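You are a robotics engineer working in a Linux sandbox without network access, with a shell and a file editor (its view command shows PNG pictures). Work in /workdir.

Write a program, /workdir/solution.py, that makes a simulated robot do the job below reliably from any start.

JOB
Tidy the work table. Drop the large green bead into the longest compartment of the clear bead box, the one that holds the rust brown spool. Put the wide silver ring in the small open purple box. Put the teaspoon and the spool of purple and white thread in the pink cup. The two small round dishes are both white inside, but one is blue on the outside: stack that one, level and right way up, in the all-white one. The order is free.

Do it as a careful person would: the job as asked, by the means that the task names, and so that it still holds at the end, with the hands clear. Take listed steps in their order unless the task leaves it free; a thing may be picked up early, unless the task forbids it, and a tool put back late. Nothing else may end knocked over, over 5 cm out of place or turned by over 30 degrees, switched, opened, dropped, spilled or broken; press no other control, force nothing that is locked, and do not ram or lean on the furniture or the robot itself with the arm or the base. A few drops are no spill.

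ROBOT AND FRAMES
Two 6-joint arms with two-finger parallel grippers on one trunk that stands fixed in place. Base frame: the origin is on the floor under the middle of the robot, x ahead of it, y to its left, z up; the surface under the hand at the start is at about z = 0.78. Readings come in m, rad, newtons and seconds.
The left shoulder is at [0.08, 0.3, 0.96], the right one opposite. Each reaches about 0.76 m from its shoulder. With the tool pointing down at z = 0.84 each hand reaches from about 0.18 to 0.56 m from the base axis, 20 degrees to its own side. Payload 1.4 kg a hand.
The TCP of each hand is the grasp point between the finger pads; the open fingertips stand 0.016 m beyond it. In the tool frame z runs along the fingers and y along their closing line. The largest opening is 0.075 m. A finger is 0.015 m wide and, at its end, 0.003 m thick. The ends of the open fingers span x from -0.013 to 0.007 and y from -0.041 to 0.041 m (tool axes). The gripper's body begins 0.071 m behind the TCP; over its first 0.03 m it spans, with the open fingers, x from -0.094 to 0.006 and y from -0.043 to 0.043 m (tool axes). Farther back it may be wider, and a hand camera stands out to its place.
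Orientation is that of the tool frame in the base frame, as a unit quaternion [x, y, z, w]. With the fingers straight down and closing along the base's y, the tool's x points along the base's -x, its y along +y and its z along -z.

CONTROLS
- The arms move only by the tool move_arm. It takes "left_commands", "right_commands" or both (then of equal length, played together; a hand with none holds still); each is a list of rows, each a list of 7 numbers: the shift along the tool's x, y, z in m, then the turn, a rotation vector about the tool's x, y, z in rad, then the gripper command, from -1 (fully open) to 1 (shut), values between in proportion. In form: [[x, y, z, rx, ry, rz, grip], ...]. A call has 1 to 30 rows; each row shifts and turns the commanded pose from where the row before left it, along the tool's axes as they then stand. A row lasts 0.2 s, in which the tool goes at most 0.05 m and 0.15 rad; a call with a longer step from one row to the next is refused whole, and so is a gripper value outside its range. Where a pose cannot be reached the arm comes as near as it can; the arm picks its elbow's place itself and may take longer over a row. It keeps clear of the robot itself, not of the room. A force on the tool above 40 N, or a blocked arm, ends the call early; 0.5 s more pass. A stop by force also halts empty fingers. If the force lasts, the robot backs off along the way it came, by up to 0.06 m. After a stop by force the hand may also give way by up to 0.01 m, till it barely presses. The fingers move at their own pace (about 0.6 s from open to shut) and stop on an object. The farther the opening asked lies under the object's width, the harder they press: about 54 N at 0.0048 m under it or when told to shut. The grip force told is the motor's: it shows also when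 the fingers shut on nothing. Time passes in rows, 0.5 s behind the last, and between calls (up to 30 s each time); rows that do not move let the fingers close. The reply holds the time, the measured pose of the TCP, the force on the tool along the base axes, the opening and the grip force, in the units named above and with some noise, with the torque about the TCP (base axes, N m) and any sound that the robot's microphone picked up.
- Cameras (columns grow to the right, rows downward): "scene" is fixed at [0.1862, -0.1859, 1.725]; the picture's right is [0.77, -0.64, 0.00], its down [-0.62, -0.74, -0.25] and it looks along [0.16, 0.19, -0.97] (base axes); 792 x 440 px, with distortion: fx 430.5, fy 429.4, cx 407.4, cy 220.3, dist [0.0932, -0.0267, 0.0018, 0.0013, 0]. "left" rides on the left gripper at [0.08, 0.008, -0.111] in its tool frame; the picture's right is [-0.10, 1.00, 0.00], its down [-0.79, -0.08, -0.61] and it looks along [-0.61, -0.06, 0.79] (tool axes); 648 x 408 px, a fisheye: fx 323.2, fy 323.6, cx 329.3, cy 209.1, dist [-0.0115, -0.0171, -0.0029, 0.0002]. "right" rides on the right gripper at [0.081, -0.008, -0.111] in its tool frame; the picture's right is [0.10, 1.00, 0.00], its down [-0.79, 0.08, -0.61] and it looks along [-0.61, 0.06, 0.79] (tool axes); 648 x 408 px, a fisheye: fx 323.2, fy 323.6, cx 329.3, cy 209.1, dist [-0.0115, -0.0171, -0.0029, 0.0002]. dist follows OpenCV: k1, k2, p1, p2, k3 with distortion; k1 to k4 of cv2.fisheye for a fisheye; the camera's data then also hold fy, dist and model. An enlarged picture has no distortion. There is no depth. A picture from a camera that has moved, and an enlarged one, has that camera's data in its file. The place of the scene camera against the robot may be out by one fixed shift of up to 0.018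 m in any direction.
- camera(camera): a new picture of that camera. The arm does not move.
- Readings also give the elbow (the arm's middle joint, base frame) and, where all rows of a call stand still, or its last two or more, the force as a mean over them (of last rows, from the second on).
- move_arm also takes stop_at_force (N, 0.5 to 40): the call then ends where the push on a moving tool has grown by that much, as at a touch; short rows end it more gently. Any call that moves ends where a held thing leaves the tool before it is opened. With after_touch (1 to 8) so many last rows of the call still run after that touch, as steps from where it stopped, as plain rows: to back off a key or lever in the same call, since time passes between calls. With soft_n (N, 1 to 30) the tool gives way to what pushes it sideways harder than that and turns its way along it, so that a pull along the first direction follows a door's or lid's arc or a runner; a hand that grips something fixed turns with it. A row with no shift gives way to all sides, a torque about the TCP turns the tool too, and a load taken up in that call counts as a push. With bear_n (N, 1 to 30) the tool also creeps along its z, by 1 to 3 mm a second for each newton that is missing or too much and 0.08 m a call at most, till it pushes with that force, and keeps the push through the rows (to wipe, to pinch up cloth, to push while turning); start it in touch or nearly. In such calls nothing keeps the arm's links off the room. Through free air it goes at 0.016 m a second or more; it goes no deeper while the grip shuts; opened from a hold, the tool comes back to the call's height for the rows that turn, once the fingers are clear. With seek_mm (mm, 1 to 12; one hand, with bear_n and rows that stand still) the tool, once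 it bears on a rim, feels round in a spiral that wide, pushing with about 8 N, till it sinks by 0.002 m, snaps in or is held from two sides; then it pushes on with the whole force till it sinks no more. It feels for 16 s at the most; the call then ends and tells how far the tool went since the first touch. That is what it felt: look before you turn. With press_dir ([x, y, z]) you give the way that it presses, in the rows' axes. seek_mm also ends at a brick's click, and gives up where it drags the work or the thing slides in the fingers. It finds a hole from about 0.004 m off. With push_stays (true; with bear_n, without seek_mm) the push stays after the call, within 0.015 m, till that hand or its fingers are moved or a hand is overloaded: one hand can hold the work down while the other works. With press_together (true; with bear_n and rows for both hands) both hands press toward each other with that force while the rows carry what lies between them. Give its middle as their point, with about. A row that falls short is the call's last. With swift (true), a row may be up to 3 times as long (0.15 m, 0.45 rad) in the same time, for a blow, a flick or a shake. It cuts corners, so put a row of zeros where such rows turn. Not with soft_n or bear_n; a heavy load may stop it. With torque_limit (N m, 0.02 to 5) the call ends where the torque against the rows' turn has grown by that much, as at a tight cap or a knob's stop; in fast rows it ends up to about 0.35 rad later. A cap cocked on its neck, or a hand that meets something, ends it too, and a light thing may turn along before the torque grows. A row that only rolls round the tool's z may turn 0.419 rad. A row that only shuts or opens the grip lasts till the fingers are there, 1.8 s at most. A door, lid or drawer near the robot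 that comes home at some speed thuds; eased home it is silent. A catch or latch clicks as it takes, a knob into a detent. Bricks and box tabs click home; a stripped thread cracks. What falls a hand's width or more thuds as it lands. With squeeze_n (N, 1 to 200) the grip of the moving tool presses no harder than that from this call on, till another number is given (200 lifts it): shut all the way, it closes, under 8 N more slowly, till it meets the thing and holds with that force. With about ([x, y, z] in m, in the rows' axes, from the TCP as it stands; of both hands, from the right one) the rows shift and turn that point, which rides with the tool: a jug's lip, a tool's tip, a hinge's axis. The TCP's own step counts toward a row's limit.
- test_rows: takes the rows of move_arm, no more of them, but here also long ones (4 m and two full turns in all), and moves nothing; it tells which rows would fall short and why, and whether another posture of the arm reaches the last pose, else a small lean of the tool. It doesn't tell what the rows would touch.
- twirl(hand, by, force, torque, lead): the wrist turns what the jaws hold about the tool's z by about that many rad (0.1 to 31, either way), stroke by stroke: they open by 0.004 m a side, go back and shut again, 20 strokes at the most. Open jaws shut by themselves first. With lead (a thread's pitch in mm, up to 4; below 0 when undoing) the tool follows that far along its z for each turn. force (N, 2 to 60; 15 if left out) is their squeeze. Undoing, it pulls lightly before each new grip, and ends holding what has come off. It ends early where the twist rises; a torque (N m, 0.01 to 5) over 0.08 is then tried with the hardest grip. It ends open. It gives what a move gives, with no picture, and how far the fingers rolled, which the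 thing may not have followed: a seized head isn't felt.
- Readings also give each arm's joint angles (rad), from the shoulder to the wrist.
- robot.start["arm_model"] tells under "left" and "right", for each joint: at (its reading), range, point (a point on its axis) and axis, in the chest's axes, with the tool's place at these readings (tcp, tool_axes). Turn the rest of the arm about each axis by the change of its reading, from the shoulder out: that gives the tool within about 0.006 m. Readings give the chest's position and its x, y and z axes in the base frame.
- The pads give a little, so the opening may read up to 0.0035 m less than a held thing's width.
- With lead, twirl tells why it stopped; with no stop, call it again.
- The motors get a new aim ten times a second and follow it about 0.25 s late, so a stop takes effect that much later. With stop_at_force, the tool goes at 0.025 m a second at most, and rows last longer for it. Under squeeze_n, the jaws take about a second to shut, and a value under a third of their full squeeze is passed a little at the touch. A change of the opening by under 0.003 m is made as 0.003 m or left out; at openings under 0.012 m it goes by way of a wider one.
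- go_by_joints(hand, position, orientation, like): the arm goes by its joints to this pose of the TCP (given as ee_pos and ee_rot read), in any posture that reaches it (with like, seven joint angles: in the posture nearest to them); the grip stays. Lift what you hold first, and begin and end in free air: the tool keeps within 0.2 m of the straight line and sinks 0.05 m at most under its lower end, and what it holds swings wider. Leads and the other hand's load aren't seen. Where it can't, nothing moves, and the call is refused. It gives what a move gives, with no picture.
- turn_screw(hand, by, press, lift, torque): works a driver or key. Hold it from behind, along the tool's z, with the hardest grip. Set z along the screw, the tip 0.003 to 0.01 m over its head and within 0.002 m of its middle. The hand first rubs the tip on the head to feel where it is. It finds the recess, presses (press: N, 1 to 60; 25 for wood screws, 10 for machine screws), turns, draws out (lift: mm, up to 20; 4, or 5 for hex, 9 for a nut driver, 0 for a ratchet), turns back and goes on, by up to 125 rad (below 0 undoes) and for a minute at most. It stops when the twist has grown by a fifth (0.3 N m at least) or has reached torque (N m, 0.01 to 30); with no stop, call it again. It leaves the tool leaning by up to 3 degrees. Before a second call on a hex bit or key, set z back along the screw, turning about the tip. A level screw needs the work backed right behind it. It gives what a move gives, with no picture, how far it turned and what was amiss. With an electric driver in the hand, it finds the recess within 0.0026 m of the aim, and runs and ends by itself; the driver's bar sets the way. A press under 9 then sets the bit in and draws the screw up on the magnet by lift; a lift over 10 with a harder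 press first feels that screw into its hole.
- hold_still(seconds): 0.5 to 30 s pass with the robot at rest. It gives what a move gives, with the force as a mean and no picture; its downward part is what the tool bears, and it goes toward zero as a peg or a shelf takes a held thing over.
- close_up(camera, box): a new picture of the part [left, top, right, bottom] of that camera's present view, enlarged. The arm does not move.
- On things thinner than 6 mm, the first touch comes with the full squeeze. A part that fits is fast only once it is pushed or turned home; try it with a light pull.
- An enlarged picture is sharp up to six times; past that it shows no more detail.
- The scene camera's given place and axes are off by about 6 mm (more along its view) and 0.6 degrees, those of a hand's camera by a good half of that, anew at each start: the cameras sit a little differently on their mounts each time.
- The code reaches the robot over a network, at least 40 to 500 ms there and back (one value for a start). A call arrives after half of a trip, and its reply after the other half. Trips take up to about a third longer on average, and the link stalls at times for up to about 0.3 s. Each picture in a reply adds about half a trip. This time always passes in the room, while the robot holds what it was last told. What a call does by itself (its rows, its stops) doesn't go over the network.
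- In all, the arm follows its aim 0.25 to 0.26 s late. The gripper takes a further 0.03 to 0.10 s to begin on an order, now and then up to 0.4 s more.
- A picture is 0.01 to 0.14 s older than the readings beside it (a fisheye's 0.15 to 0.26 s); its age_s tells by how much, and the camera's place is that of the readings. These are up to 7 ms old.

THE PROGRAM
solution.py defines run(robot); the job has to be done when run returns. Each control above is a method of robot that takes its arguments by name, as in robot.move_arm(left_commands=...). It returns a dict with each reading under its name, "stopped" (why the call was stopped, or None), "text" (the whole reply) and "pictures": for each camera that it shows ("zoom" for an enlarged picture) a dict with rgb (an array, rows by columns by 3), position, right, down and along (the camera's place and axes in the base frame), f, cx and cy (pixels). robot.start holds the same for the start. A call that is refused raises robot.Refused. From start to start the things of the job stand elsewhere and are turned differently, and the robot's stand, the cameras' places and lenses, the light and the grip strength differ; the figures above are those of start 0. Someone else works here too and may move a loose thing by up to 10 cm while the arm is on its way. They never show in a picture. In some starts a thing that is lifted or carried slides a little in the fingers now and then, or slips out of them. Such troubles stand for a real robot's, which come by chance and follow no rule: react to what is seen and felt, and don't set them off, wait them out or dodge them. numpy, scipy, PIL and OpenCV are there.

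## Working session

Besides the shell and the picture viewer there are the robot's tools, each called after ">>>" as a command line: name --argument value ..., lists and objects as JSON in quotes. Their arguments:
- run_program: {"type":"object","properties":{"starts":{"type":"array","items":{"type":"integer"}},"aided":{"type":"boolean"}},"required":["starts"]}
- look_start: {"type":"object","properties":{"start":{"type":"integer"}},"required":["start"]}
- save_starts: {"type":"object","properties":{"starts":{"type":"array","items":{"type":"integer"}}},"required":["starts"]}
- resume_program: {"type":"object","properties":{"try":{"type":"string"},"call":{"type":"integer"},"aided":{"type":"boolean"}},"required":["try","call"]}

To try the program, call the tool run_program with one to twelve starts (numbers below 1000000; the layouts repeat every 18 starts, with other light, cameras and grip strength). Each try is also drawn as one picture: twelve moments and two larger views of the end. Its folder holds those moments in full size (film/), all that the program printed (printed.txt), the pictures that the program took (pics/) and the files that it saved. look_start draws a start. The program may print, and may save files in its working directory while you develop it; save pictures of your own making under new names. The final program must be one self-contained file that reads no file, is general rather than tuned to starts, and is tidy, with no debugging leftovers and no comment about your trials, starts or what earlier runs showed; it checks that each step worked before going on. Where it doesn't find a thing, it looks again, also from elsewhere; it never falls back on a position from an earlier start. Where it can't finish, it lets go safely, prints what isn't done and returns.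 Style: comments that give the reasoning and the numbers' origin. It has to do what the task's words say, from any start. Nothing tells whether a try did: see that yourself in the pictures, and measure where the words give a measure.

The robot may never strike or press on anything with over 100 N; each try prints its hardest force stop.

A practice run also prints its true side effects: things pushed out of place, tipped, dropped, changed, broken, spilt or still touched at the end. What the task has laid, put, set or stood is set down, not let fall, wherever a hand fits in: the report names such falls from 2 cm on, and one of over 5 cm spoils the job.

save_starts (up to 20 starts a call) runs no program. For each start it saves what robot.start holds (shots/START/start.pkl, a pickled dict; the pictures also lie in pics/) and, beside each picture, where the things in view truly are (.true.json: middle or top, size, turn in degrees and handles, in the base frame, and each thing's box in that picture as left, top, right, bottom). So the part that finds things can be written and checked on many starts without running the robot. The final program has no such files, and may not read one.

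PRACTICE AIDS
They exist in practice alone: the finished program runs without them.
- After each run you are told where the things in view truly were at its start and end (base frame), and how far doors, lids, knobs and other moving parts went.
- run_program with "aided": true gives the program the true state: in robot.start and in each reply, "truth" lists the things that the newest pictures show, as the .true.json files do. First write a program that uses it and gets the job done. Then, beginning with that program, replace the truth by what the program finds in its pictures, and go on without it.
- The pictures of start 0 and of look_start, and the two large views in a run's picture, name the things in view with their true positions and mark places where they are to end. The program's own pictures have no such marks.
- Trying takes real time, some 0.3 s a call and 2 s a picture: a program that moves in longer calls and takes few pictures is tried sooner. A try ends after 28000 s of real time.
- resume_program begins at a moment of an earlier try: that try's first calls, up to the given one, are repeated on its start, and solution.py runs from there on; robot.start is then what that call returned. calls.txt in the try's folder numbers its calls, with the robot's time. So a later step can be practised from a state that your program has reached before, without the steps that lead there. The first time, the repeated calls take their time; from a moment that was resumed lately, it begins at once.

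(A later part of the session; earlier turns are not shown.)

```bash
cd /workdir && cat src/e_jobs.py
```

```text
# ------------------------------------------------------------------ the five jobs

HEADINGS = rad(np.arange(-180, 180, 15))
SLANTS = rad([-25, -10, 0, 8, 14, 20, 27, 34, 40])      # of the fingers along a long thing
NO_PLACE = -1000.0                  # the score of a hold in which a thing cannot go into its goal


class Options:
    """Tool poses to choose from. Costs are reckoned in millimetres of lost clearance. The hand
    comes by the stops of way, and leaves to go; both are given as offsets from the pose."""

    def __init__(self, tcps, axes, cost, way=None, go=0.06 * UP):
        self.tcps, self.axes, self.cost = tcps, axes, cost
        if way is None:     # down to a thing on the table: a look from far, one from just over it, a last stop
            way = [0.058 * UP - 0.05 * axes[..., 2], 0.036 * UP, 0.01 * UP]
        *self.way, self.go = (np.broadcast_to(offset, tcps.shape) for offset in (*way, go))

    def __getitem__(self, index):
        return Options(self.tcps[index], self.axes[index], self.cost[index], [stop[index] for stop in self.way], self.go[index])

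    def course(self, arm):
        """The postures at all stops of the way in, at the pose, and at the end of the way out."""
        return np.array([arm.kin.solve(self.tcps + offset, self.axes) for offset in (*self.way, 0, self.go)])


def pinch(points, axes, depth):
    """The TCPs that bring these points between the pads, with the fingers' lowest corner depth below."""
    x, z = grid(np.arange(-0.03, 0.0061, 0.001), np.arange(TIP - 0.025, TIP + 1e-6, 0.001))
    pad = np.stack([x, 0 * x, z], -1)[x >= np.interp(-z, -FINGER[:, 0], FINGER[:, 1]) - 1e-6]
    heights = axes[:, 2] @ pad.T
    heights -= heights.min(1, keepdims=True) + depth
    weights = np.exp(-(heights / 0.0012) ** 2 - ((pad - [0, 0, TIP]) ** 2).sum(1) / 0.02 ** 2)
    return points - apply(axes, weights @ pad / weights.sum(1, keepdims=True))


def round_about(point, depth, cost_of_tilt):
    """Grasps from above of a thing that is round about the vertical through this point."""
    heading, tilt = grid(HEADINGS, rad([-24, -12, 0, 12, 24, 34, 42, 48]))
    axes = tool_axes(heading, tilt)
    return Options(pinch(point, axes, depth), axes, cost_of_tilt * np.abs(tilt))


def slanting(toward, camera, slant, aside):
    """Tool axes for a long thing that lies along toward: the fingers slant that way and lean
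    aside round it; the camera is ahead of them (1) or behind them (-1)."""
    return turn(aside[:, None] * toward) @ tool_axes(heading_of(toward) + np.pi * (camera > 0), -camera * slant)


def lowered(held, axes, own_point, places, floor):
    """The TCPs that bring a point of the held thing over these places, and its lowest point to floor."""
    tcps = places - axes @ held.at(own_point)
    tcps[:, 2] = floor - (axes[:, 2] @ held.at(held.shape.points).T).min(1)
    return tcps


def hanging(direction, heading, lean, aside):
    """Tool axes that point a direction of the tool's x-z plane down, with the fingers toward
    heading; its upper end then leans back toward the hand by lean, and sideways by aside."""
    tilt = np.arctan2(direction[0], direction[2])
    heading = heading + np.pi * (tilt < 0)
    return turn(aside[:, None] * level(heading)) @ tool_axes(heading, tilt - np.sign(tilt) * lean)


def room_in_cup(cup, points):
    """How far inside the cup's wall these points are; ample for those above its rim."""
    own = cup.own(points)
    inside = np.interp(own[..., 2], [CUP_FLOOR, CUP_HEIGHT], CUP_INSIDE) - np.hypot(own[..., 0], own[..., 1])
    return np.where(own[..., 2] < CUP_HEIGHT + 0.01, inside, 1.0).min(-1)


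def slid(arm, views, shifts, swings, others):
    """The held thing as the views show it, if it has slid by about one of these shifts along itself and
    swung by about one of these angles round the pads. Across itself it cannot slide far and stay held."""
    thing, (tcp, axes) = arm.carried(), arm.pose
    along, normal, lever = thing.axes[:, 0], axes[:, 1], thing.middle - tcp - TIP / 2 * axes[:, 2]
    guesses = [thing.moved(turn(swing * normal) @ (lever + shift * along) - lever, swing * normal)
               for shift, swing in zip(*grid(shifts, swings))]
    ways = np.array([[*0.003 * along, 0, 0, 0], [*0.0004 * np.cross(normal, along), 0, 0, 0],
                     [*0.05 * np.cross(normal, lever), *0.05 * normal]])
    return best_fit(guesses, views, ways, others)


class Job:
    """One thing and where it goes."""
    name = goal = None
    opening = width = None      # fingers apart on the way in; least and most reading on the thing
    squeeze = 25                # newtons
    looks = 2                   # at so many stops of the way to the goal the hand looks
    watched = False             # whether the other hand then looks on from the side
    after = ()                  # what has to be in the goal first
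    elevations = (1.4, 0.9, 0.9)    # of the looks that check the outcome

    def grasps(self, thing):
        raise NotImplementedError

    def places(self, bench, arm, held):
        raise NotImplementedError

    def least_score(self, bench):
        """With no better score for its place, the thing is rather laid out anew and taken again."""
        return NO_PLACE

    def in_hand(self, bench, arm, view, beside):
        """The held thing as the hand's view and the views from beside show it; None if they do not."""
        return None

    def spot(self, bench):
        """Where to look for the thing once it is in its goal."""
        return bench.things[self.goal].middle

    def sees_goal(self, bench, views):
        return bench.follow_up(self.goal, views)

    def resting(self, bench, views):
        """The thing as these views show it in its goal; None if it is not rightly there."""
        raise NotImplementedError


class BeadJob(Job):
    name, goal, opening, width = "bead", "bead box", 0.036, (0.009, 0.021)
    elevations = (1.4, 1.1, 1.1)

    def grasps(self, thing):
        return round_about(thing.middle, 0.006, 6)

    def places(self, bench, arm, held):
        """As deep in the free half of the compartment as the fingers fit. The box is far off,
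        so the hand leans over its front rows."""
        case = bench.things[self.goal]
        heading, tilt, roll, along, fall = grid(rad(np.arange(-60, 61, 15)), rad(np.arange(20, 71, 7)),
                                                rad(np.arange(-120, 121, 20)), [0.04, 0.065], np.arange(0.012, 0.046, 0.004))
        axes = tool_axes(heading, tilt, roll)
        places = case.at(np.stack([along, np.full_like(along, CELL_Y), 0 * along], -1))
        tcps = lowered(held, axes, held.shape.middle, places, case.position[2] + 0.002 + fall)
        over = 0.045 * UP - 0.02 * axes[:, :, 2]
        return Options(tcps, axes, 500 * fall + 60 * np.abs(along - 0.06), [over, 0.35 * over], over)

    def spot(self, bench):
        return bench.things[self.goal].at(np.array([0.06, CELL_Y, 0.01]))

    def resting(self, bench, views):
        """The frosted walls hide it from some sides, so each view is tried by itself. From the steepest view in reach
        only a fifth of it shows if it lies against the near wall, but nothing else in there is green."""
        case = bench.things[self.goal]
        floor = case.at(np.array([0, CELL_Y, 0.002]))
        half = np.abs(case.axes[:2, :2]) @ [CASE_HALF[0], CELL_HALF]
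        for view in views:
            for thing in candidates(self.name, [view], floor[:2] - half, floor[:2] + half, lambda points: floor[2], [], 0.12):
                x, y, _ = case.own(thing.middle)
                if abs(y - CELL_Y) < CELL_HALF - 0.003 and abs(x) < CASE_HALF[0]:
                    return thing
        return None


class RingJob(Job):
    name, goal, opening, width = "ring", "purple box", 0.047, (0.022, 0.032)

    def grasps(self, thing):
        # The ring is 6 mm high, so the fingertips go right down to the table.
        return round_about(thing.middle - 0.0015 * UP, 0.003, 10)

    def places(self, bench, arm, held):
        box = bench.things[self.goal]
        heading, tilt, roll, fall = grid(HEADINGS, rad([0, 12, 24, 34]), rad(np.arange(-180, 180, 45)), [0.005, 0.008, 0.012, 0.016])
        axes = tool_axes(heading, tilt, roll)
        slant = np.arccos(np.clip(axes[:, 2] @ held.axes[:, 2], -1, 1))
        tcps = lowered(held, axes, held.shape.middle, box.position, box.position[2] + BOX_FLOOR + fall)
        return Options(tcps, axes, 1200 * fall + 10 * slant, [0.075 * UP, 0.03 * UP, 0.01 * UP])

    def resting(self, bench, views):
        box = bench.things[self.goal]
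        floor = box.at(BOX_FLOOR * UP)
        for thing in candidates(self.name, views, floor[:2] - 0.04, floor[:2] + 0.04, lambda points: floor[2], []):
            if np.abs(box.own(thing.middle)[:2]).max() < 0.035:
                return thing
        return None


class DishJob(Job):
    """The dish is wider than the fingers open, so it is pinched by its wall, one finger in it and one under it."""
    name, goal, opening, width, squeeze = "blue dish", "white dish", 0.02, (0.007, 0.015), 45
    SLOPE = rad(42)

    def grasps(self, thing):
        heading, roll = grid(rad(np.arange(-180, 180, 7.5)), rad([-90, 90]))
        axes = thing.axes @ tool_axes(heading, np.pi / 2 - self.SLOPE, roll)
        rim, back = thing.at(0.0225 * UP - 0.0535 * level(heading)), -axes[:, :, 2]
        # The pads widen toward -x, so their middle is 4 mm that way. The thin lip gives no hold; from a centimetre
        # under it the wall reads 11 mm thick, most of it outside the rim's line, so the fingers keep 3.5 mm that way.
        return Options(rim + axes @ [0.004, 0, 0.014 - TIP] - 0.0035 * np.sign(axes[:, 2:, 1]) * axes[:, :, 1], axes, 0 * heading,
                       [0.07 * back + 0.04 * UP, 0.04 * back, 0.012 * back], 0.04 * UP)

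    def places(self, bench, arm, held):
        under = bench.things[self.goal]
        axes = turn(rad(np.arange(-180, 180, 7.5))[:, None] * UP) @ held.axes.T
        tcps = under.position + (NESTED + 0.003) * UP - axes @ held.position
        return Options(tcps, axes, np.zeros(len(axes)), [0.06 * UP, 0.025 * UP, 0.01 * UP], -0.04 * axes[:, :, 2])

    def in_hand(self, bench, arm, view, beside):
        dish = fit_rim(arm.carried(), [view])
        return dish if dish.contrast > RIM_SEEN else None

    @staticmethod
    def stacked(rim, under):
        """Whether a rim is level, and as high as that of a dish in the one under it."""
        return rim.contrast > RIM_SEEN and rim.axes[2, 2] > np.cos(rad(6)) and abs(rim.position[2] - under.position[2] - NESTED) < 0.006

    def sees_goal(self, bench, views):
        """The upper dish hides the lower one, so the stack is known by its rim's height."""
        under = bench.things[self.goal]
        old = under.position
        for rim in candidates(self.name, views, old[:2] - STRAYING, old[:2] + STRAYING, lambda points: old[2] + NESTED, []):
            rim = fit_rim(rim, views)
            if self.stacked(rim, under):
                if np.linalg.norm((rim.position - old)[:2]) > 0.02:
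                    bench.things[self.goal] = under.moved((rim.position - old) * [1, 1, 0])
                return True
        return bench.follow_up(self.goal, views)

    def resting(self, bench, views):
        under = bench.things[self.goal]
        dish = fit_rim(Thing(self.name, under.position + NESTED * UP, np.eye(3)), views)
        return dish if self.stacked(dish, under) and np.linalg.norm((dish.position - under.position)[:2]) < 0.012 else None


class SpoolJob(Job):
    """The spool is longer than the cup is wide. It is taken near one end with the fingers slanting
    along it, so that it can be stood up in the cup without the hand lying flat."""
    name, goal, opening, width, watched = "spool", "cup", 0.056, (0.03, 0.042), True
    elevations = (1.0, 1.0, 1.0)    # from straight above one looks through its core

    def grasps(self, thing):
        if abs(thing.axes[2, 0]) > 0.7:     # it has come to stand on end
            return round_about(thing.middle + 0.031 * UP, 0.007, 0)
        end, from_middle, camera, slant, aside = grid([-1, 1], [0.0, 0.025, 0.031], [-1, 1], SLANTS, rad([-20, -10, 0, 10, 20]))
        toward = end[:, None] * thing.axes[:, 0]        # from the fingers to the end that goes down
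        axes = slanting(toward, camera, slant, aside)
        tcps = pinch(thing.middle - from_middle[:, None] * toward, axes, 0.010)
        return Options(tcps, axes, 10 * np.abs(aside) + 300 * np.abs(from_middle - 0.025) + 20 * np.maximum(0.3 - slant, 0))

    def places(self, bench, arm, held):
        cup = bench.things[self.goal]
        end = np.sign(held.axes[:, 0] @ (held.middle - [0, 0, TIP / 2]))
        heading, lean, aside, fall = grid(HEADINGS, rad([-6, 0, 6, 12]), rad([-8, 0, 8]), [0.003, 0.007, 0.012, 0.018, 0.026, 0.035])
        axes = hanging(end * held.axes[:, 0], heading, lean, aside)
        foot = held.shape.middle + [end * SPOOL_HALF, 0, 0]
        tcps = lowered(held, axes, foot, cup.position, cup.position[2] + CUP_FLOOR + fall)
        room = room_in_cup(cup, in_base(tcps, axes, held.at(held.shape.points)))
        cost = 700 * fall + 30 * np.hypot(lean, aside) + 3000 * np.maximum(0.003 - room, 0)
        at_rim = (CUP_HEIGHT - CUP_FLOOR - fall)[:, None] * UP
        return Options(tcps, axes, cost, [at_rim + 0.03 * UP, at_rim + 0.008 * UP, at_rim - 0.016 * UP, 0.015 * UP])[room > 0]

    def least_score(self, bench):
        return NO_PLACE if self.name in bench.laid_anew else -16        # that of a fall of 2.5 cm

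    def in_hand(self, bench, arm, view, beside):
        # It is still above the cup, so what is seen of the cup bounds it.
        spool = slid(arm, [view, *beside[-1:]], [-0.012, 0, 0.012], rad(np.arange(-40, 41, 5)), bench.besides(self.name, self.goal))
        return spool if spool.contrast > FAIR else None

    def resting(self, bench, views):
        """Its top stands out of the cup; its foot is as nearly under that as the wall allows."""
        cup = bench.things[self.goal]
        guesses = [Thing("spool's top", cup.at(np.array([x, y, CUP_FLOOR + 2 * SPOOL_HALF])), np.eye(3))
                   for x, y in zip(*grid(*[np.arange(-0.03, 0.031, 0.0075)] * 2))]
        top = best_fit(guesses, views, ANY_WAY[:3], [])
        x, y, z = cup.own(top.position)
        if top.contrast < FAIR or np.hypot(x, y) > 0.036 or not 0.085 < z < 0.11:
            return None
        foot = cup.at(np.array([x, y, 0]) * min(1, 0.007 / (np.hypot(x, y) + 1e-9)) + CUP_FLOOR * UP)
        along = unit(top.position - foot)
        axes = turn(heading_of(along) * UP) @ turn([0, -np.arcsin(along[2]), 0])
        return Thing(self.name, top.position - axes @ [SPOOL_HALF, 0, SPOOL_RADIUS], axes)


class SpoonJob(Job):
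    """The spoon goes in bowl first beside the spool, and is held slantwise like it. It would tip the light cup if that were empty."""
    name, goal, opening, width, watched, looks = "spoon", "cup", 0.028, (0.002, 0.013), True, 4
    after = ("spool",)
    elevations = (0.8, 0.8, 1.2)
    POINT = np.array([0.07, 0, 0.011])      # the bowl's tip

    def grasps(self, thing):
        along, camera, slant, aside = grid([-0.018, -0.026, -0.034], [-1, 1], SLANTS, rad([-10, 0, 10]))
        axes = slanting(thing.axes[:, 0], camera, slant, aside)
        points = thing.at(np.stack([along, 0 * along, np.full_like(along, 0.005)], -1))
        # The fingertips just touch the table; when the hand leans, the lower one does.
        higher = self.opening / 2 * np.abs(np.sin(aside)) - 0.001
        return Options(pinch(points, axes, 0.005) + higher[:, None] * UP, axes, 25 * np.abs(aside) - 150 * along + 20 * np.maximum(0.1 - slant, 0))

    def places(self, bench, arm, held):
        """The bowl goes down by the wall, beyond the spool (side 1) or on the hand's side of it."""
        cup, spool = bench.things[self.goal], bench.things["spool"]
        heading, lean, side, fall = grid(HEADINGS, rad([-10, -5, 0, 5, 10, 15]), [-1, 1], [0.012, 0.018, 0.026, 0.035])
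        axes = hanging(held.axes[:, 0], heading, lean, 0 * lean)
        outward = side[:, None] * level(heading)
        # The bowl is 9 mm deep, and its middle 23 mm from its tip.
        radius = np.interp(CUP_FLOOR + fall + 0.023, [CUP_FLOOR, CUP_HEIGHT], CUP_INSIDE) - 0.009
        tcps = lowered(held, axes, np.array([0.047, 0, 0.007]), cup.position + radius[:, None] * outward, cup.position[2] + CUP_FLOOR + fall)
        # Where the spool leans, and where the handle would push its top aside, is the worse side.
        leans = outward @ (spool.middle + np.sign(spool.axes[2, 0]) * SPOOL_HALF * spool.axes[:, 0] - cup.position)
        cost = 400 * fall + 3 * (side < 0) + 500 * (leans + np.maximum(leans + SPOOL_RADIUS - radius + 0.06 * np.tan(side * lean), 0))
        # The other hand has to see it between the pads from their side, which it cannot do from far round the cup.
        cost += 14 * np.maximum(0.6 - np.abs(axes[:, :2, 1] @ unit((cup.position - bench.other(arm).kin.base)[:2])), 0)
        # The point passes the spool's top far out, and only then, just over the rim, comes inward.
        out = (CUP_INSIDE[1] - 0.005 - ((tcps + axes @ held.at(self.POINT) - cup.position) * outward).sum(1))[:, None] * outward
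        at_rim = (CUP_HEIGHT - CUP_FLOOR - fall)[:, None] * UP
        over, back = at_rim + 0.04 * UP + out, -level(heading)
        # The first two stops are off to the side, so that the watching hand sees what lies behind the spoon.
        way = [over + 0.05 * back, over + 0.025 * back, over, at_rim + 0.008 * UP + out, at_rim - 0.002 * UP + 0.5 * out, 0.5 * at_rim]
        return Options(tcps, axes, cost, way, 0.06 * UP - 0.03 * axes[:, :, 2])

    def in_hand(self, bench, arm, view, beside):
        if len(beside) < 3:
            return None
        spoon = slid(arm, beside[-1:], [-0.014, -0.007, 0, 0.007, 0.014], rad(np.arange(-45, 46, 2.5)), bench.besides(self.name))
        return spoon if spoon.contrast > 0.3 else None

    def resting(self, bench, views):
        cup, guesses = bench.things[self.goal], []
        for heading, lean, back in zip(*grid(rad(np.arange(-180, 180, 7.5)), rad(np.arange(0, 41, 4)), [-0.018, 0.0, 0.018])):
            axes = turn(heading * UP) @ turn([0, np.pi / 2 + lean, 0])
            tip = cup.at((CUP_FLOOR + 0.003) * UP) + back * level(heading)
            guesses.append(Thing("spoon's handle", tip - axes @ self.POINT, axes))
        handle = best_fit(guesses, views, ANY_WAY[:5], bench.besides(self.name))
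        spoon = Thing(self.name, handle.position, handle.axes)
        return spoon if handle.contrast > 0.3 and -0.01 < room_in_cup(cup, spoon.at(self.POINT)[None]) < 0.04 else None


# Small things first; the spool before the spoon, which then fills the gap that is left.
JOBS = [BeadJob(), RingJob(), DishJob(), SpoolJob(), SpoonJob()]


# ------------------------------------------------------------------ choosing poses

def rate(bench, arm, options, opening, skip=(), held=None, held_skip=()):
    """A score for each option: room round the hand and in the joints, less its cost."""
    course = options.course(arm)
    slack = arm.slack(course).min(0)
    plain = np.where(slack > 0.04, 25 * np.minimum(slack, 0.22) - options.cost - arm.dislike(course[0]), -np.inf)
    scores = np.full(len(plain), -np.inf)
    order = np.argsort(-plain)[:np.isfinite(plain).sum()]
    for first in range(0, len(order), 300):
        some = order[first:first + 300]
        if plain[some[0]] < scores.max() - 8:   # the rest could hardly catch up
            break
        fingers, rest = np.full(len(some), 0.008), np.full(len(some), 0.025)
        for q in np.roll(course[::-1], -1, axis=0):     # the pose itself first, as it rules out the most
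            now = bench.clearances(arm, q[some], opening, skip)
            fingers, rest = np.minimum(fingers, now[0]), np.minimum(rest, now[1])
            if held is not None:
                rest = np.minimum(rest, 0.006 + bench.load_clearance(arm, held, q[some], held_skip) * 4)
            keep = (fingers > 0.0015) & (rest > 0.004)
            some, fingers, rest = some[keep], fingers[keep], rest[keep]
            if not len(some):
                break
        scores[some] = plain[some] + 1200 * (fingers - 0.008) + 500 * (rest - 0.025)
    return scores


def plan_place(bench, arm, job, held, stop=None):
    """Score and best pose to let go in. If the hand is at a stop of its way there, it would rather stay on that way."""
    options = job.places(bench, arm, held)
    if stop is not None:
        tcp, axes = arm.pose
        options.cost = (options.cost + 12 * np.linalg.norm(turn_between(axes, options.axes), axis=1)
                        + 200 * np.linalg.norm(options.tcps + options.way[stop] - tcp, axis=1))
    # The dish's lower finger has to go right down to the other dish's wall.
    skip = (job.name, job.goal) if isinstance(job, DishJob) else (job.name,)
    scores = rate(bench, arm, options, job.width[1] + 0.006, skip, held, (job.name, job.goal, *job.after))
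    least = job.least_score(bench) if stop is None else NO_PLACE
    return (scores.max(), options[scores.argmax()]) if (scores > least).any() else (-np.inf, None)


def plan_grasp(bench, job):
    """Score, arm and grasp that do best for both taking the thing and putting it down. The score
    is minus infinity if the grasp only serves to lay the thing out anew."""
    thing, best, plan = bench.things[job.name], -np.inf, (-np.inf, None, None)
    options = job.grasps(thing)
    for arm in bench.arms:
        scores, tried = rate(bench, arm, options, job.opening, (job.name,)), []
        for k in np.argsort(-scores):
            if scores[k] + 6 <= best or len(tried) == 24:       # no place scores over 6
                break
            held = thing.into(options.tcps[k], options.axes[k])
            # Grasps that hold the thing alike would be put down alike.
            mark = np.append(held.axes[:, 0 if thing.shape.period else 2] * thing.shape.radius, held.middle)
            if all(np.linalg.norm(mark - earlier) > 0.004 for earlier in tried):
                tried.append(mark)
                place = plan_place(bench, arm, job, held)[0]
                total = scores[k] + max(place, job.least_score(bench) - 15)     # the detour has its own risks
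                if total > best:
                    best, plan = total, (scores[k] + place, arm, options[k])
    return plan


def plan_laying(bench, arm, job):
    """A pose in which to lay the held thing down again: where it was taken or, if it cannot be
    taken to its goal from there, on free table nearby and turned so that it can."""
    def prospect(option):
        bench.things[job.name] = held.out_of(option.tcps, option.axes)
        score = plan_grasp(bench, job)[0]
        del bench.things[job.name]
        return score

    tcp, axes, held = arm.taken_at
    back = Options(tcp[None], axes[None], np.zeros(1))[0]
    if np.isfinite(prospect(back)):
        return back
    x, y, swing = grid(*[np.arange(-0.16, 0.161, 0.04)] * 2, rad(np.arange(-180, 180, 30)))
    tcps = tcp + np.stack([x, y, np.full_like(x, TABLE - bench.ground(held.out_of(tcp, axes).middle))], -1)
    turned = turn(swing[:, None] * UP) @ axes
    points = in_base(tcps, turned, held.at(held.shape.points))
    room = np.minimum(bench.distance(points, give=0.1), TRUNK(points) - 0.04).min(1)
    options = Options(tcps, turned, 20 * np.hypot(x, y) - 200 * np.minimum(room, 0.07))
    fitting = (room > 0.025) & (bench.ground(points).max(1) == TABLE) & bench.surely_table(points).all(1)
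    scores = np.full(len(x), -np.inf)
    scores[fitting] = rate(bench, arm, options[fitting], job.opening)
    # The best spot for each way of turning it; the first with a good prospect will do.
    spots = [np.where(swing == angle, scores, -np.inf).argmax() for angle in np.unique(swing[np.isfinite(scores)])]
    best, plan = -np.inf, back
    for k in sorted(spots, key=lambda k: -scores[k]):
        if best < -8 and (score := prospect(options[k])) > best:
            best, plan = score, options[k]
    return plan
```

```bash
cd /workdir && cat src/f_work.py
```

```text
# ------------------------------------------------------------------ taking and putting

def holds(arm):
    return arm.opening > 0.0008     # shut on nothing the fingers read zero


def check_grip(arm):
    if not holds(arm):
        raise Setback(f"the {arm.held.name} has left the fingers")


def approach(bench, arm, option):
    """Travel to the first stop of the way in. False if the robot would not go the whole course."""
    course = option.course(arm)
    return bench.travel(arm, course[0], course[1:])


def come_to(bench, job):
    """Bring an open hand to the first stop of its way to the job's thing. Returns the arm, the grasp,
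    and the thing as it was planned for; from there all is seen to stand as the plan has it."""
    for _ in range(8):
        bench.park(*bench.arms)
        _, arm, grasp = plan_grasp(bench, job)
        if grasp is None:
            raise Setback(f"no hand can take the {job.name} where it lies")
        before = dict(bench.things)
        arm.set_opening(job.opening)
        if approach(bench, arm, grasp):
            views = [arm.look()]
            bench.notice_changes(views)
            if bench.in_sight(job.name, views) and all(apart(before[name], bench.things[name]) < 0.01 for name in before):
                return arm, grasp, before[job.name]
    raise Setback(f"no hand gets to the {job.name}")


def take(bench, job):
    """Take the job's thing and lift it. Returns the arm that holds it."""
    def aim():      # the grasp moves along with the thing
        now = bench.things[job.name]
        swing = now.axes @ planned.axes.T
        if np.linalg.norm(turn_between(planned.axes, now.axes)) > 0.3 or apart(planned, now) > 0.015:
            raise Setback(f"the {job.name} is not where it was")
        return now.middle + swing @ (grasp.tcps - planned.middle), swing @ grasp.axes

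    arm, grasp, planned = come_to(bench, job)
    # Should this go fail, the next is rather made in another way; the more so, the oftener it has.
    arm.shunned.append((arm.intended, 4 + arm.dislike(arm.intended)))
    for deeper in (0.0, 0.003):
        tcp, axes = aim()
        arm.advance(tcp + grasp.way[1], axes, 0.07)
        if not bench.follow_up(job.name, [arm.look()]):
            raise Setback(f"the {job.name} is not where it was")
        tcp, axes = aim()
        if not all(arm.advance(tcp + offset, axes, 0.04) for offset in (*grasp.way[1:], deeper * axes[:, 2])):
            raise Setback(f"something is in the way to the {job.name}")
        arm.set_opening(0.0, job.squeeze)
        if job.width[0] < arm.opening < job.width[1]:
            break
        arm.set_opening(job.opening)            # at best they have caught its edge
        arm.come_out()
    else:
        raise Setback(f"the fingers have not closed on the {job.name}")
    # Closing centres the thing between the pads; along them it is where the hand has got to.
    arm.held = bench.things.pop(job.name).into(tcp + axes @ ((arm.pose[0] - tcp) @ axes * [1, 0, 1]), axes)
    arm.taken_at, arm.way_back = (tcp, axes, arm.held), [tcp + grasp.go]
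    arm.come_out()
    check_grip(arm)
    return arm


def post_watcher(bench, arm, point):
    """A hand's own camera sees a long thing end on, so the other hand comes to look at this point from
    the side, from where it leaves the first one room to go on. Returns its view, in a list, if it can."""
    watcher, ahead = bench.other(arm), arm.pose[1][:, 2]
    for _ in range(3):
        views = bench.look_at(point, 0.6, [watcher], [ahead, -ahead])
        if not views or arm.allows(np.array(arm.ahead)):
            return views
        watcher.shunned.append((watcher.intended, np.inf))
    bench.park(watcher)
    return []


def look_on(bench, watcher, beside):
    """Add a view of the watching hand to its earlier ones. It has not moved, so bare metal shows as what has changed."""
    beside.append(bench.look(watcher))
    if len(beside) > 2:
        beside[-1].take_changes_for("silver", beside[:2])


def close_in(bench, arm, job, place, beside):
    """At the first stops of the way to the goal, see how the goal stands and how the thing is held,
    and mend the plan. Returns the place, or None if the hand has to come anew."""
    for stop in range(job.looks):
        if stop and not arm.advance(place.tcps + place.way[stop], place.axes):
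            return None
        check_grip(arm)
        view = arm.look()
        if beside:
            look_on(bench, bench.other(arm), beside)
        elif job.watched and not stop:
            beside += post_watcher(bench, arm, bench.things[job.goal].position + 0.11 * UP)
        was, now = arm.carried(), job.in_hand(bench, arm, view, beside)
        if now is not None:
            arm.held = now.into(*arm.pose)
        bench.notice_changes([view, *beside[-1:]])
        if not stop and not bench.in_sight(job.goal, [view, *beside]):
            return None
        place = plan_place(bench, arm, job, arm.held, stop)[1]
        # At the last stop the thing is too near its goal for more than a small correction.
        if place is None or stop == job.looks - 1 and apart(was, arm.carried()) > 0.012:
            return None
        if np.linalg.norm(place.tcps + place.way[stop] - arm.pose[0]) > 0.03 or np.linalg.norm(turn_between(arm.pose[1], place.axes)) > 0.6:
            return None
        if not arm.advance(place.tcps + place.way[stop], place.axes):
            return None
    return place


def put(bench, arm, job):
    """Carry the held thing to its goal and set it down. Returns the watching hand's view of the outcome, if any."""
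    for _ in range(8):
        arm.come_out()
        bench.park(bench.other(arm))
        place, beside = plan_place(bench, arm, job, arm.held)[1], []
        if place is None:
            break
        if not approach(bench, arm, place):
            continue
        first, place = arm.intended, close_in(bench, arm, job, place, beside)
        arm.shunned.append((first, 2))
        if place is not None and all(arm.advance(place.tcps + offset, place.axes, 0.04) for offset in place.way[job.looks:]):
            arm.advance(place.tcps, place.axes, 0.03)       # if it stops short here, it rests already
            check_grip(arm)
            let_go(bench, arm, place.tcps + place.go)
            if len(beside) > 2:     # back where the watching hand first saw it, the hand is no change
                arm.slide(place.tcps + place.way[0])
                look_on(bench, bench.other(arm), beside)
                return beside[-1:]
            return []
    raise Setback(f"the {job.name} cannot be put down as it is held")


def let_go(bench, arm, way_out):
    arm.set_opening(arm.opening + 0.009)
    bench.things[arm.held.name], arm.held, arm.way_back = arm.carried(), None, [way_out]
    arm.come_out()


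def lay_down(bench, arm):
    """Set the held thing down on a spot from which it can be taken anew, or else right under the hand."""
    bench.park(bench.other(arm))
    job = next(job for job in JOBS if job.name == arm.held.name)
    any(approach(bench, arm, plan_laying(bench, arm, job)) for _ in range(3))
    bench.laid_anew.add(job.name)
    arm.look()
    (tcp, axes), thing = arm.kin.pose(arm.intended), arm.carried()
    drop = thing.at(thing.shape.points)[:, 2].min() - bench.ground(thing.middle) - 0.002
    for rest in (0.04, 0.025, 0.01, 0.0):
        if rest < drop and not arm.advance(tcp - (drop - rest) * UP, axes):
            break
    let_go(bench, arm, arm.pose[0] - 0.04 * axes[:, 2] + 0.02 * UP)


def clear_hands(bench):
    """Take the hands out from among the things, empty, and park them."""
    for _ in range(3):
        try:
            for arm in bench.arms:
                if arm.held:
                    arm.send([STILL] * 3)           # lets the fingers shut if the thing is gone
                    if not holds(arm):
                        bench.things[arm.held.name], arm.held = arm.carried(), None
                if not arm.held and arm.asked_opening == 0:
                    arm.set_opening(arm.opening + 0.012)
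                arm.come_out()
                if arm.held:
                    lay_down(bench, arm)
            bench.park(*bench.arms)
            return
        except MISHAPS as setback:
            print(f"Setback: {setback}.")


def is_done(bench, job, beside=()):
    """Whether the job's thing rests in its goal, by the watching hand's view or else by looks from two or three sides."""
    for views in itertools.chain([beside] if beside else [], bench.look_round(job.spot(bench), job.elevations)):
        thing = job.resting(bench, views) if job.sees_goal(bench, views) else None
        if thing is not None:
            bench.things[job.name], bench.inside[job.name] = thing, job.goal
            return True
    return False


def do(bench, job, amiss):
    """Up to five goes at one job, given what was amiss with it before. Returns what still is, or None once it is seen to be done."""
    if any(name not in bench.inside for name in job.after):
        return f"it has to go in after the {job.after[0]}"
    for arm in bench.arms:
        arm.shunned = []
    for _ in range(5):
        try:
            if job.goal not in bench.things and not bench.find_again(job.goal):
                return f"the {job.goal} is nowhere to be seen"
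            if amiss or job.name not in bench.things:
                found = bench.find_again(job.name)
                # It may have fallen into its goal, or have lain there unseen.
                if not found or np.linalg.norm((bench.things[job.name].middle - job.spot(bench))[:2]) < 0.07:
                    if is_done(bench, job):
                        return None
                if not found:
                    return "it is nowhere to be seen"
            if is_done(bench, job, put(bench, take(bench, job), job)):
                return None
            amiss = f"it is not seen to rest in the {job.goal}"
        except MISHAPS as setback:
            amiss = str(setback)
        print(f"Setback with the {job.name}: {amiss}.")
        clear_hands(bench)
    return amiss


def run(robot):
    bench, amiss = Bench(robot), {}
    try:
        bench.survey()
        for name in sorted({name for job in JOBS for name in (job.name, job.goal)} - set(bench.things)):
            bench.find_again(name)      # before any hand goes down, since it could be in the way
        for job in 2 * JOBS:            # what fails at first gets a second turn
            if job.name not in bench.inside:
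                amiss[job] = do(bench, job, amiss.get(job))
    except MISHAPS as setback:
        print(f"Setback: {setback}.")
    clear_hands(bench)
    for job in JOBS:
        if job.name in bench.inside:
            print(f"The {job.name} is in the {job.goal}.")
        else:
            print(f"Not done: the {job.name} in the {job.goal}; {amiss.get(job, 'the work broke off')}.")
```

```bash
cd /workdir && cat src/b_view.py
```

```text
# ------------------------------------------------------------------ seeing

# Tints of the things, as View.tint_and_light gives them; several where shade changes them.
TINTS = {
    "wood": [(0.0, 0.0)], "grey": [(-0.13, 0.18)], "green": [(-0.62, -0.15), (-0.45, -0.08)],
    "pink": [(0.12, 0.31), (0.21, 0.24)], "mat": [(0.40, 0.53)], "rust": [(0.44, 0.11), (0.55, 0.0)],
    "purple": [(0.06, 0.66), (0.16, 0.87), (0.16, 0.60)], "thread": [(-0.08, 0.42), (-0.07, 0.54)],
    "navy": [(-0.5, 0.58), (-0.35, 0.45)], "yellow": [(0.1, -0.4), (0.25, -0.6)]}


def as_bytes(image):
    return (np.clip(image, 0, 1) * 255 + 0.5).astype(np.uint8)


def above_surround(image, clear):
    steps = np.clip(image * clear * 100 + 128, 0, 255).astype(np.uint8)
    return image - (cv2.medianBlur(steps, 81).astype(np.float32) - 127.5) / 100


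def camera_pose(arm, angles, seat_position, seat_axes):
    """True place and axes (right, down, along as columns) of a hand's camera, and of its tool."""
    tcp, tool = arm.kin.pose(angles + arm.offsets)
    return tcp + apply(tool, seat_position + arm.mount[3:]), tool @ turn(arm.mount[:3]) @ seat_axes, tcp, tool


class View:
    """One picture of a hand's fisheye camera, with the place it was taken from."""

    def __init__(self, arm, picture):
        self.arm, self.rgb = arm, picture["rgb"]
        self.focal = np.float32([picture["f"], picture["fy"]])
        self.middle = np.float32([picture["cx"], picture["cy"]])
        self.lens = np.float32([*picture["dist"][::-1], 1.0])
        self.angles, self.opening = arm.read_angles, arm.opening
        tcp, tool = arm.kin.pose(self.angles)
        self.seat = ((picture["position"] - tcp + arm.kin.shift) @ tool,
                     tool.T @ np.array([picture["right"], picture["down"], picture["along"]]).T)
        # What bending and backlash add in this picture: till the grain tells, as much as earlier on the same way in.
        self.play = arm.play if arm.way_back else np.zeros(6)
        self.place()
        smooth = self.smooth()
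        hue, saturation, value = cv2.split(cv2.cvtColor(smooth, cv2.COLOR_RGB2HSV))
        wood = self.clear & (hue > 20) & (hue < 55) & (saturation > 0.1) & (saturation < 0.4) & (value > 70)
        if wood.sum() > 4000 or arm.wood is None:
            arm.wood = np.median(smooth[wood if wood.any() else self.clear], 0)
        self.wood = arm.wood
        self.classes = {}           # for each colour a picture of bytes, to spare memory

    def smooth(self):
        return cv2.GaussianBlur(self.rgb.astype(np.float32), (0, 0), 0.8) + 8

    def tint_and_light(self):
        """Each pixel's tint (log red and log blue over green) and log brightness, with
        the wood as zero: that takes out the camera's cast and exposure."""
        logs = np.log(self.smooth() / self.wood)
        return logs[..., ::2] - logs[..., 1:2], logs.mean(2)

    def colour(self, name):
        """For each pixel how surely it is of this colour, from 0 to 1."""
        if name not in self.classes:
            self.classes = {**self.classify(), **self.classes}
        return self.classes[name] / np.float32(255)

    def classify(self):
        tint, light = self.tint_and_light()
        weights = {key: sum(np.exp(-((tint - np.float32(one)) ** 2).sum(2) / (2 * 0.07 ** 2)) for one in tints)
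                   for key, tints in TINTS.items()}
        total = sum(weights.values()) + 1e-12
        share = {key: weight / total for key, weight in weights.items()}
        grey, lit = share.pop("grey"), np.clip((light + 0.75) / 0.3, 0, 1)
        # Bare metal has no colour of its own; it is paler or brighter than what lies round it.
        paler = tint @ np.float32([-0.58, 0.81])
        shine = above_surround(paler, self.clear) / 0.2 + np.maximum(above_surround(light, self.clear), 0) / 0.6
        # On purple or on the mat, all that is grey stands out.
        ground = share["purple"] + share["mat"]
        shine = np.maximum(shine, ground - above_surround(ground, self.clear))
        share.update(white=grey * lit, black=(grey + share["navy"]) * (1 - lit), silver=np.clip(shine, 0, 1) * (grey + share["wood"]),
                     spool=share.pop("thread") + share["yellow"])       # its core is yellow
        # Through the clear box shows whatever it holds; dark and blue lie both in it and beside it.
        share["clear"] = 1 - share["mat"] - share["wood"] - np.maximum(share["navy"], share["black"]) / 2
        return {key: as_bytes(image) for key, image in share.items()}

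    def take_changes_for(self, colour, earlier):
        """Let this colour be whatever differs from all these earlier views from the same stand.
        Shadows change the light alone, and over wide patches."""
        tint, light = self.tint_and_light()
        change = np.min([np.hypot(np.linalg.norm(tint - old_tint, axis=2) / 0.12, above_surround(light - old_light, self.clear) / 0.2)
                         for old_tint, old_light in map(View.tint_and_light, earlier)], 0)
        self.classes[colour] = as_bytes(change - 0.15)

    def place(self):
        """Work out the true poses by what is known of the arm's errors now."""
        self.position, self.axes, self.tcp, self.tool = camera_pose(self.arm, self.angles + self.play, *self.seat)
        self.clear = self.clear_of_hand()

    def towards(self, points):
        return points - self.position.astype(points.dtype)      # large grids stay in single precision

    def pixels(self, points):
        return self.pixels_of_rays(self.towards(points) @ self.axes.astype(points.dtype))

    def pixels_of_rays(self, rays):
        side = np.hypot(rays[..., 0], rays[..., 1]) + 1e-9
        angle = np.minimum(np.arctan2(side, rays[..., 2]), 1.5)
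        scale = angle * np.polyval(self.lens, angle ** 2) / side
        return self.middle + self.focal * rays[..., :2] * scale[..., None]

    def rays(self, pixels):
        """Unit rays through pixels, in the camera's axes."""
        flat = (pixels - self.middle) / self.focal
        size = np.linalg.norm(flat, axis=-1, keepdims=True) + 1e-9
        angle = size
        for _ in range(6):
            angle = size / np.polyval(self.lens, angle ** 2)
        return np.concatenate([flat / size * np.sin(angle), np.cos(angle)], -1)

    def on_plane(self, pixels, height):
        return meet_plane(self.position, self.rays(pixels) @ self.axes.T, height)

    def from_tool(self, points):
        return self.tcp + points @ self.tool.T

    def clear_of_hand(self):
        """The pixels that show neither the hand itself nor the lens's black corners."""
        rows, columns = self.rgb.shape[:2]
        clear = np.zeros((rows, columns), np.uint8)
        cv2.circle(clear, tuple(map(int, self.middle)), int(self.focal[0]) - 3, 1, -1)
        body = [np.stack(grid([-0.097, 0.008], [y, y + 0.025], [-0.055, -0.08, -0.1, -0.15]), -1)
                for y in np.arange(-0.075, 0.07, 0.025)]
        return clear.astype(bool) & ~self.covered([self.from_tool(part) for part in finger_slices(self.opening) + body])

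    def covered(self, parts):
        """The pixels that show these convex parts, and three more all round."""
        mask = np.zeros(self.rgb.shape[:2], np.uint8)
        for part in parts:
            cv2.fillConvexPoly(mask, cv2.convexHull(self.pixels(part).astype(np.int32)), 1)
        return cv2.dilate(mask, np.ones((7, 7), np.uint8)) > 0

    def telling(self, others):
        """How much each pixel tells: nothing where it shows the hand or one of these known things."""
        weight = self.clear.astype(np.float32)
        for other in others:
            for colour in other.shape.layers:
                weight *= 1 - other.silhouette(self, colour) * self.colour(colour)
        return weight

    def sample(self, image, points):
        """The values of an image of this view where these points (a 2-D array of them) show."""
        return cv2.remap(image, self.pixels(points).astype(np.float32), None, cv2.INTER_LINEAR)

    def sharpness(self, points):
        """About how many pixels show a square millimetre of a level surface at these points."""
        rays = self.towards(points)
        return -rays[..., 2] / np.linalg.norm(rays, axis=-1) ** 3 * (self.focal[0] / 1000) ** 2

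    def sees(self, points):
        return self.sample(self.clear.astype(np.float32), points) > 0.99


def meet_plane(origin, rays, height):
    return origin + rays * ((height - origin[..., 2]) / np.minimum(rays[..., 2], -0.05))[..., None]


def plane_points(low, high, step, height):
    """A level grid of points; its first index runs along x, its second along y."""
    x, y = np.meshgrid(*[np.arange(low[k], high[k], step).astype(np.float32) for k in (0, 1)], indexing="ij")
    return np.stack([x, y, np.full_like(x, height)], -1)


def overhead(views, colour, points, others):
    """The views' mean for a colour at these points; a sharper view counts more."""
    total, shares = 0, 0.5
    for view in views:
        share = view.sample(view.telling(others), points) * view.sharpness(points)
        total, shares = total + view.sample(view.colour(colour), points) * share, shares + share
    return (total / shares).astype(np.float32)


# ------------------------------------------------------------------ calibrating

REACH_LOW, REACH_HIGH = (0.15, -0.6), (0.9, 0.6)    # the part of the table within reach


def fingertip_pixels(views):
    """Where the two open fingertips show. They stay put and dark in all pictures
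    of a hand while what lies behind them changes."""
    view = views[0]
    image = np.percentile([v.rgb.max(2) for v in views], 70, axis=0).astype(np.float32)
    tips = []
    for expected in view.pixels(view.from_tool(TIP_MARKS)):
        # The mount's error of some 3 mm moves a tip by up to 25 pixels.
        corner = np.round(expected).astype(int) - 30
        patch = cv2.resize(image[corner[1]:corner[1] + 70, corner[0]:corner[0] + 60], None,
                           fx=4, fy=4, interpolation=cv2.INTER_CUBIC)
        dark = patch < (np.median(patch[:30]) + np.percentile(patch[-30:], 10)) / 2
        _, labels, stats, _ = cv2.connectedComponentsWithStats(dark.astype(np.uint8))
        rows, columns = np.nonzero(labels == 1 + np.argmax(stats[1:, cv2.CC_STAT_AREA]))
        end = rows < rows.min() + 10
        tips.append(corner + (np.array([columns[end].mean(), rows.min() - 0.5]) - 1.5) / 4)
    return np.array(tips)


# The corners of the open fingertips that stand highest in the picture.
TIP_MARKS = np.array([[FINGER_FRONT, y, TIP] for y in (-0.0392, 0.0392)])


def grain_map(view, points, lowest):
    """The table's fine pattern as seen from above, evened in contrast, and where it is
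    in sight from an elevation of lowest or more."""
    grey = view.sample(np.log(view.rgb.mean(2, dtype=np.float32) + 10), points)
    fine = cv2.GaussianBlur(grey, (0, 0), 0.8) - cv2.GaussianBlur(grey, (0, 0), 5)
    fine /= np.sqrt(cv2.GaussianBlur(fine ** 2, (0, 0), 8) + 1e-5)
    return fine, view.sees(points) & (-unit(view.towards(points))[..., 2] > np.sin(lowest))


def fills(mask, half):
    """Where a patch of this half size lies wholly within a mask."""
    return cv2.erode(mask.astype(np.uint8), np.ones((2 * half, 2 * half), np.uint8)) > 0


def patch_spots(usable, spacing, edge):
    spots = np.zeros_like(usable)
    spots[edge:-edge:spacing, edge:-edge:spacing] = True
    return np.argwhere(spots & usable)


def patch_shift(first, second, i, j, half, room):
    """By how many cells the patch of one grain map at (i, j) lies off in another; None if it is not found."""
    edge = half + room
    fit = cv2.matchTemplate(second[i - edge:i + edge, j - edge:j + edge],
                            first[i - half:i + half, j - half:j + half], cv2.TM_CCOEFF_NORMED)
    _, best, _, (column, row) = cv2.minMaxLoc(fit)
    if best < 0.55 or not (0 < row < 2 * room and 0 < column < 2 * room):
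        return None
    return np.array([row - room + peak_offset(fit[row - 1:row + 2, column]),
                     column - room + peak_offset(fit[row, column - 1:column + 2]), 0])


def peak_offset(three):
    return 0.5 * (three[0] - three[2]) / min(three[0] - 2 * three[1] + three[2], -1e-6)


def softened(gaps):
    """Gaps, in units of their noise, so weighed that wrong matches count little.
    Neighbouring patches overlap, so each counts half."""
    size = (gaps ** 2).sum(1, keepdims=True) + 1e-9
    return (0.5 * gaps * np.sqrt(np.log1p(size) / size)).ravel()


def match_grain(views, step, search):
    """Find the same patches of table in pairs of views. Returns for each match the
    two views' numbers, the two rays, and whether the patch is of the knitted mat."""
    def mapped(view):   # its grain, where a patch is wholly in sight, and where that is of wood and of the mat
        fine, seen = grain_map(view, points, rad(32))
        return as_bytes(fine / 8 + 0.5), fills(seen, half), *(
            cv2.blur(view.sample(view.colour(colour), points), (2 * half, 2 * half)) > 0.8 for colour in ("wood", "mat"))

    points = plane_points(REACH_LOW, REACH_HIGH, step, TABLE)
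    half, room = int(0.021 / step), int(search / step)
    grain, whole, wood, mat = zip(*map(mapped, views))
    matches = []
    for a, b in itertools.combinations(range(len(views)), 2):
        both = patch_spots(whole[a] & whole[b] & (wood[a] | mat[a]), half, half + room)
        for i, j in both[::len(both) // 40 + 1]:
            shift = patch_shift(grain[a], grain[b], i, j, half, room)
            if shift is not None:
                matches.append([a, b, *unit((points[i, j] - views[a].position) @ views[a].axes),
                                *unit((points[i, j] + step * shift - views[b].position) @ views[b].axes), mat[a][i, j]])
    return np.array(matches).reshape(-1, 9)


def calibrate(arms, views):
    """Fit the arms' errors so that all views agree on the table's pattern and the
    fingertips show where they are. Returns the number of matches that then agree."""
    own = [[k for k, view in enumerate(views) if view.arm is arm] for arm in arms]
    tips = [fingertip_pixels([views[k] for k in ks]) for ks in own]
    angles = np.array([view.angles for view in views])
    seats = [np.array([view.seat[k] for view in views]) for k in (0, 1)]
    told = [arm.kin.pose(angles[ks])[0].mean(0) for arm, ks in zip(arms, own)]
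    # Expected sizes of the unknowns, from the task's figures: per arm six zeros, the
    # mount's turn and shift and the arm's shift; the mat's thickness; per view the joints' play.
    spread = np.concatenate([np.tile([0.05] * 6 + [0.006] * 3 + [0.004] * 3 + [0.02] * 3, 2), [0.004],
                             np.tile([0.002, 0.002, 0.002, 0.005, 0.005, 0.005], len(views))])

    def adopt(x):
        x = np.append(x, np.zeros(len(spread) - len(x))) * spread
        for arm, errors in zip(arms, x[:30].reshape(2, 15)):
            arm.offsets, arm.mount, arm.kin.shift = errors[:6], errors[6:12], errors[12:]
        return x[30], x[31:].reshape(-1, 6)

    def misfit(x, matches, noise):
        mat, play = adopt(x)
        position, axes, others = np.zeros((len(views), 3)), np.zeros((len(views), 3, 3)), [x]
        for arm, ks, seen, middle in zip(arms, own, tips, told):
            position[ks], axes[ks], tcp, tool = camera_pose(arm, angles[ks] + play[ks], seats[0][ks], seats[1][ks])
            marks = (tcp[:, None] + TIP_MARKS @ np.swapaxes(tool, 1, 2) - position[ks, None]) @ axes[ks]
            others.append((views[ks[0]].pixels_of_rays(marks.mean(0)) - seen).ravel() / 0.3)
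            others.append((tcp.mean(0) - middle) / 0.008)   # on the whole the TCP is read about right
        a, b = matches[:, :2].astype(int).T
        height = TABLE + mat * matches[:, 8]
        gap = (meet_plane(position[a], apply(axes[a], matches[:, 2:5]), height)
               - meet_plane(position[b], apply(axes[b], matches[:, 5:8]), height))[:, :2] / noise
        return np.concatenate([softened(gap), *others])

    # From coarse to fine; the joints' play is let in only at the last stage.
    x = np.zeros(31)
    for step, search, noises in ((0.002, 0.05, (0.015, 0.004)), (0.002, 0.02, (0.002,)), (0.001, 0.005, (0.0007,))):
        matches = match_grain(views, step, search)
        if step < 0.002:
            x = np.append(x, np.zeros(6 * len(views)))
        for noise in noises:
            x = least_squares(misfit, x, args=(matches, noise), max_nfev=12, ftol=1e-4).x
        for view, play in zip(views, adopt(x)[1]):
            view.play = play
            view.place()
    gaps = np.linalg.norm(misfit(x, matches, 0.0007)[:2 * len(matches)].reshape(-1, 2), axis=1)
    return int((gaps < 0.5).sum())


class Grain:
    """A map of the pattern of wood and mat, a millimetre a cell, made from calibrated views.
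    It tells later views where they truly are: sag changes with the posture, by up to 5 mm."""

    def __init__(self, views, mat):
        self.points = plane_points(REACH_LOW, REACH_HIGH, 0.001, TABLE)
        self.on_mat = mat.beside(self.points) < 0
        self.points[self.on_mat, 2] = MAT
        total, weights = np.zeros((2, *self.points.shape[:2]), np.float32)
        for view in views:
            fine, usable = self.seen_in(view)
            weight = cv2.blur(fills(usable, 5).astype(np.float32), (9, 9)) * view.sharpness(self.points) ** 2
            total += fine * weight
            weights += weight
        self.pattern, self.known = total / (weights + 1e-3), weights > 0.01

    def seen_in(self, view):
        fine, seen = grain_map(view, self.points, rad(22))
        wood, mat = (view.sample(view.colour(colour), self.points) for colour in ("wood", "mat"))
        return fine, seen & (np.where(self.on_mat, mat, wood) > 0.5)

    def locate(self, view):
        """Fit the joints' play in this view. False if too little of the pattern shows in it."""
        def gaps(x):
            position, axes, _, _ = camera_pose(view.arm, view.angles + spread * x, *view.seat)
            return (meet_plane(position, rays @ axes.T, targets[:, 2]) - targets)[:, :2]

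        half, spread, x = 14, 0.008, np.zeros(6)
        for room, noises in ((16, (0.004, 0.0015)), (4, (0.0007,))):
            fine, usable = self.seen_in(view)
            spots = patch_spots(fills(usable & self.known, half - 4), 10, half + room)
            found = [(self.points[i, j], shift) for i, j in spots[::len(spots) // 400 + 1]
                     if (shift := patch_shift(fine, self.pattern, i, j, half, room)) is not None]
            if len(found) < 15:
                return False
            seen, shifts = np.swapaxes(found, 0, 1)
            rays, targets = unit((seen - view.position) @ view.axes), seen + 0.001 * shifts
            for noise in noises:
                x = least_squares(lambda x: np.append(softened(gaps(x) / noise), x), x, max_nfev=15).x
            # Most matches must agree, on a play that joints can have.
            if np.median(np.linalg.norm(gaps(x), axis=1)) > 0.002 or np.abs(x).max() > 4:
                return False
            view.play = spread * x
            view.place()
        return True
```

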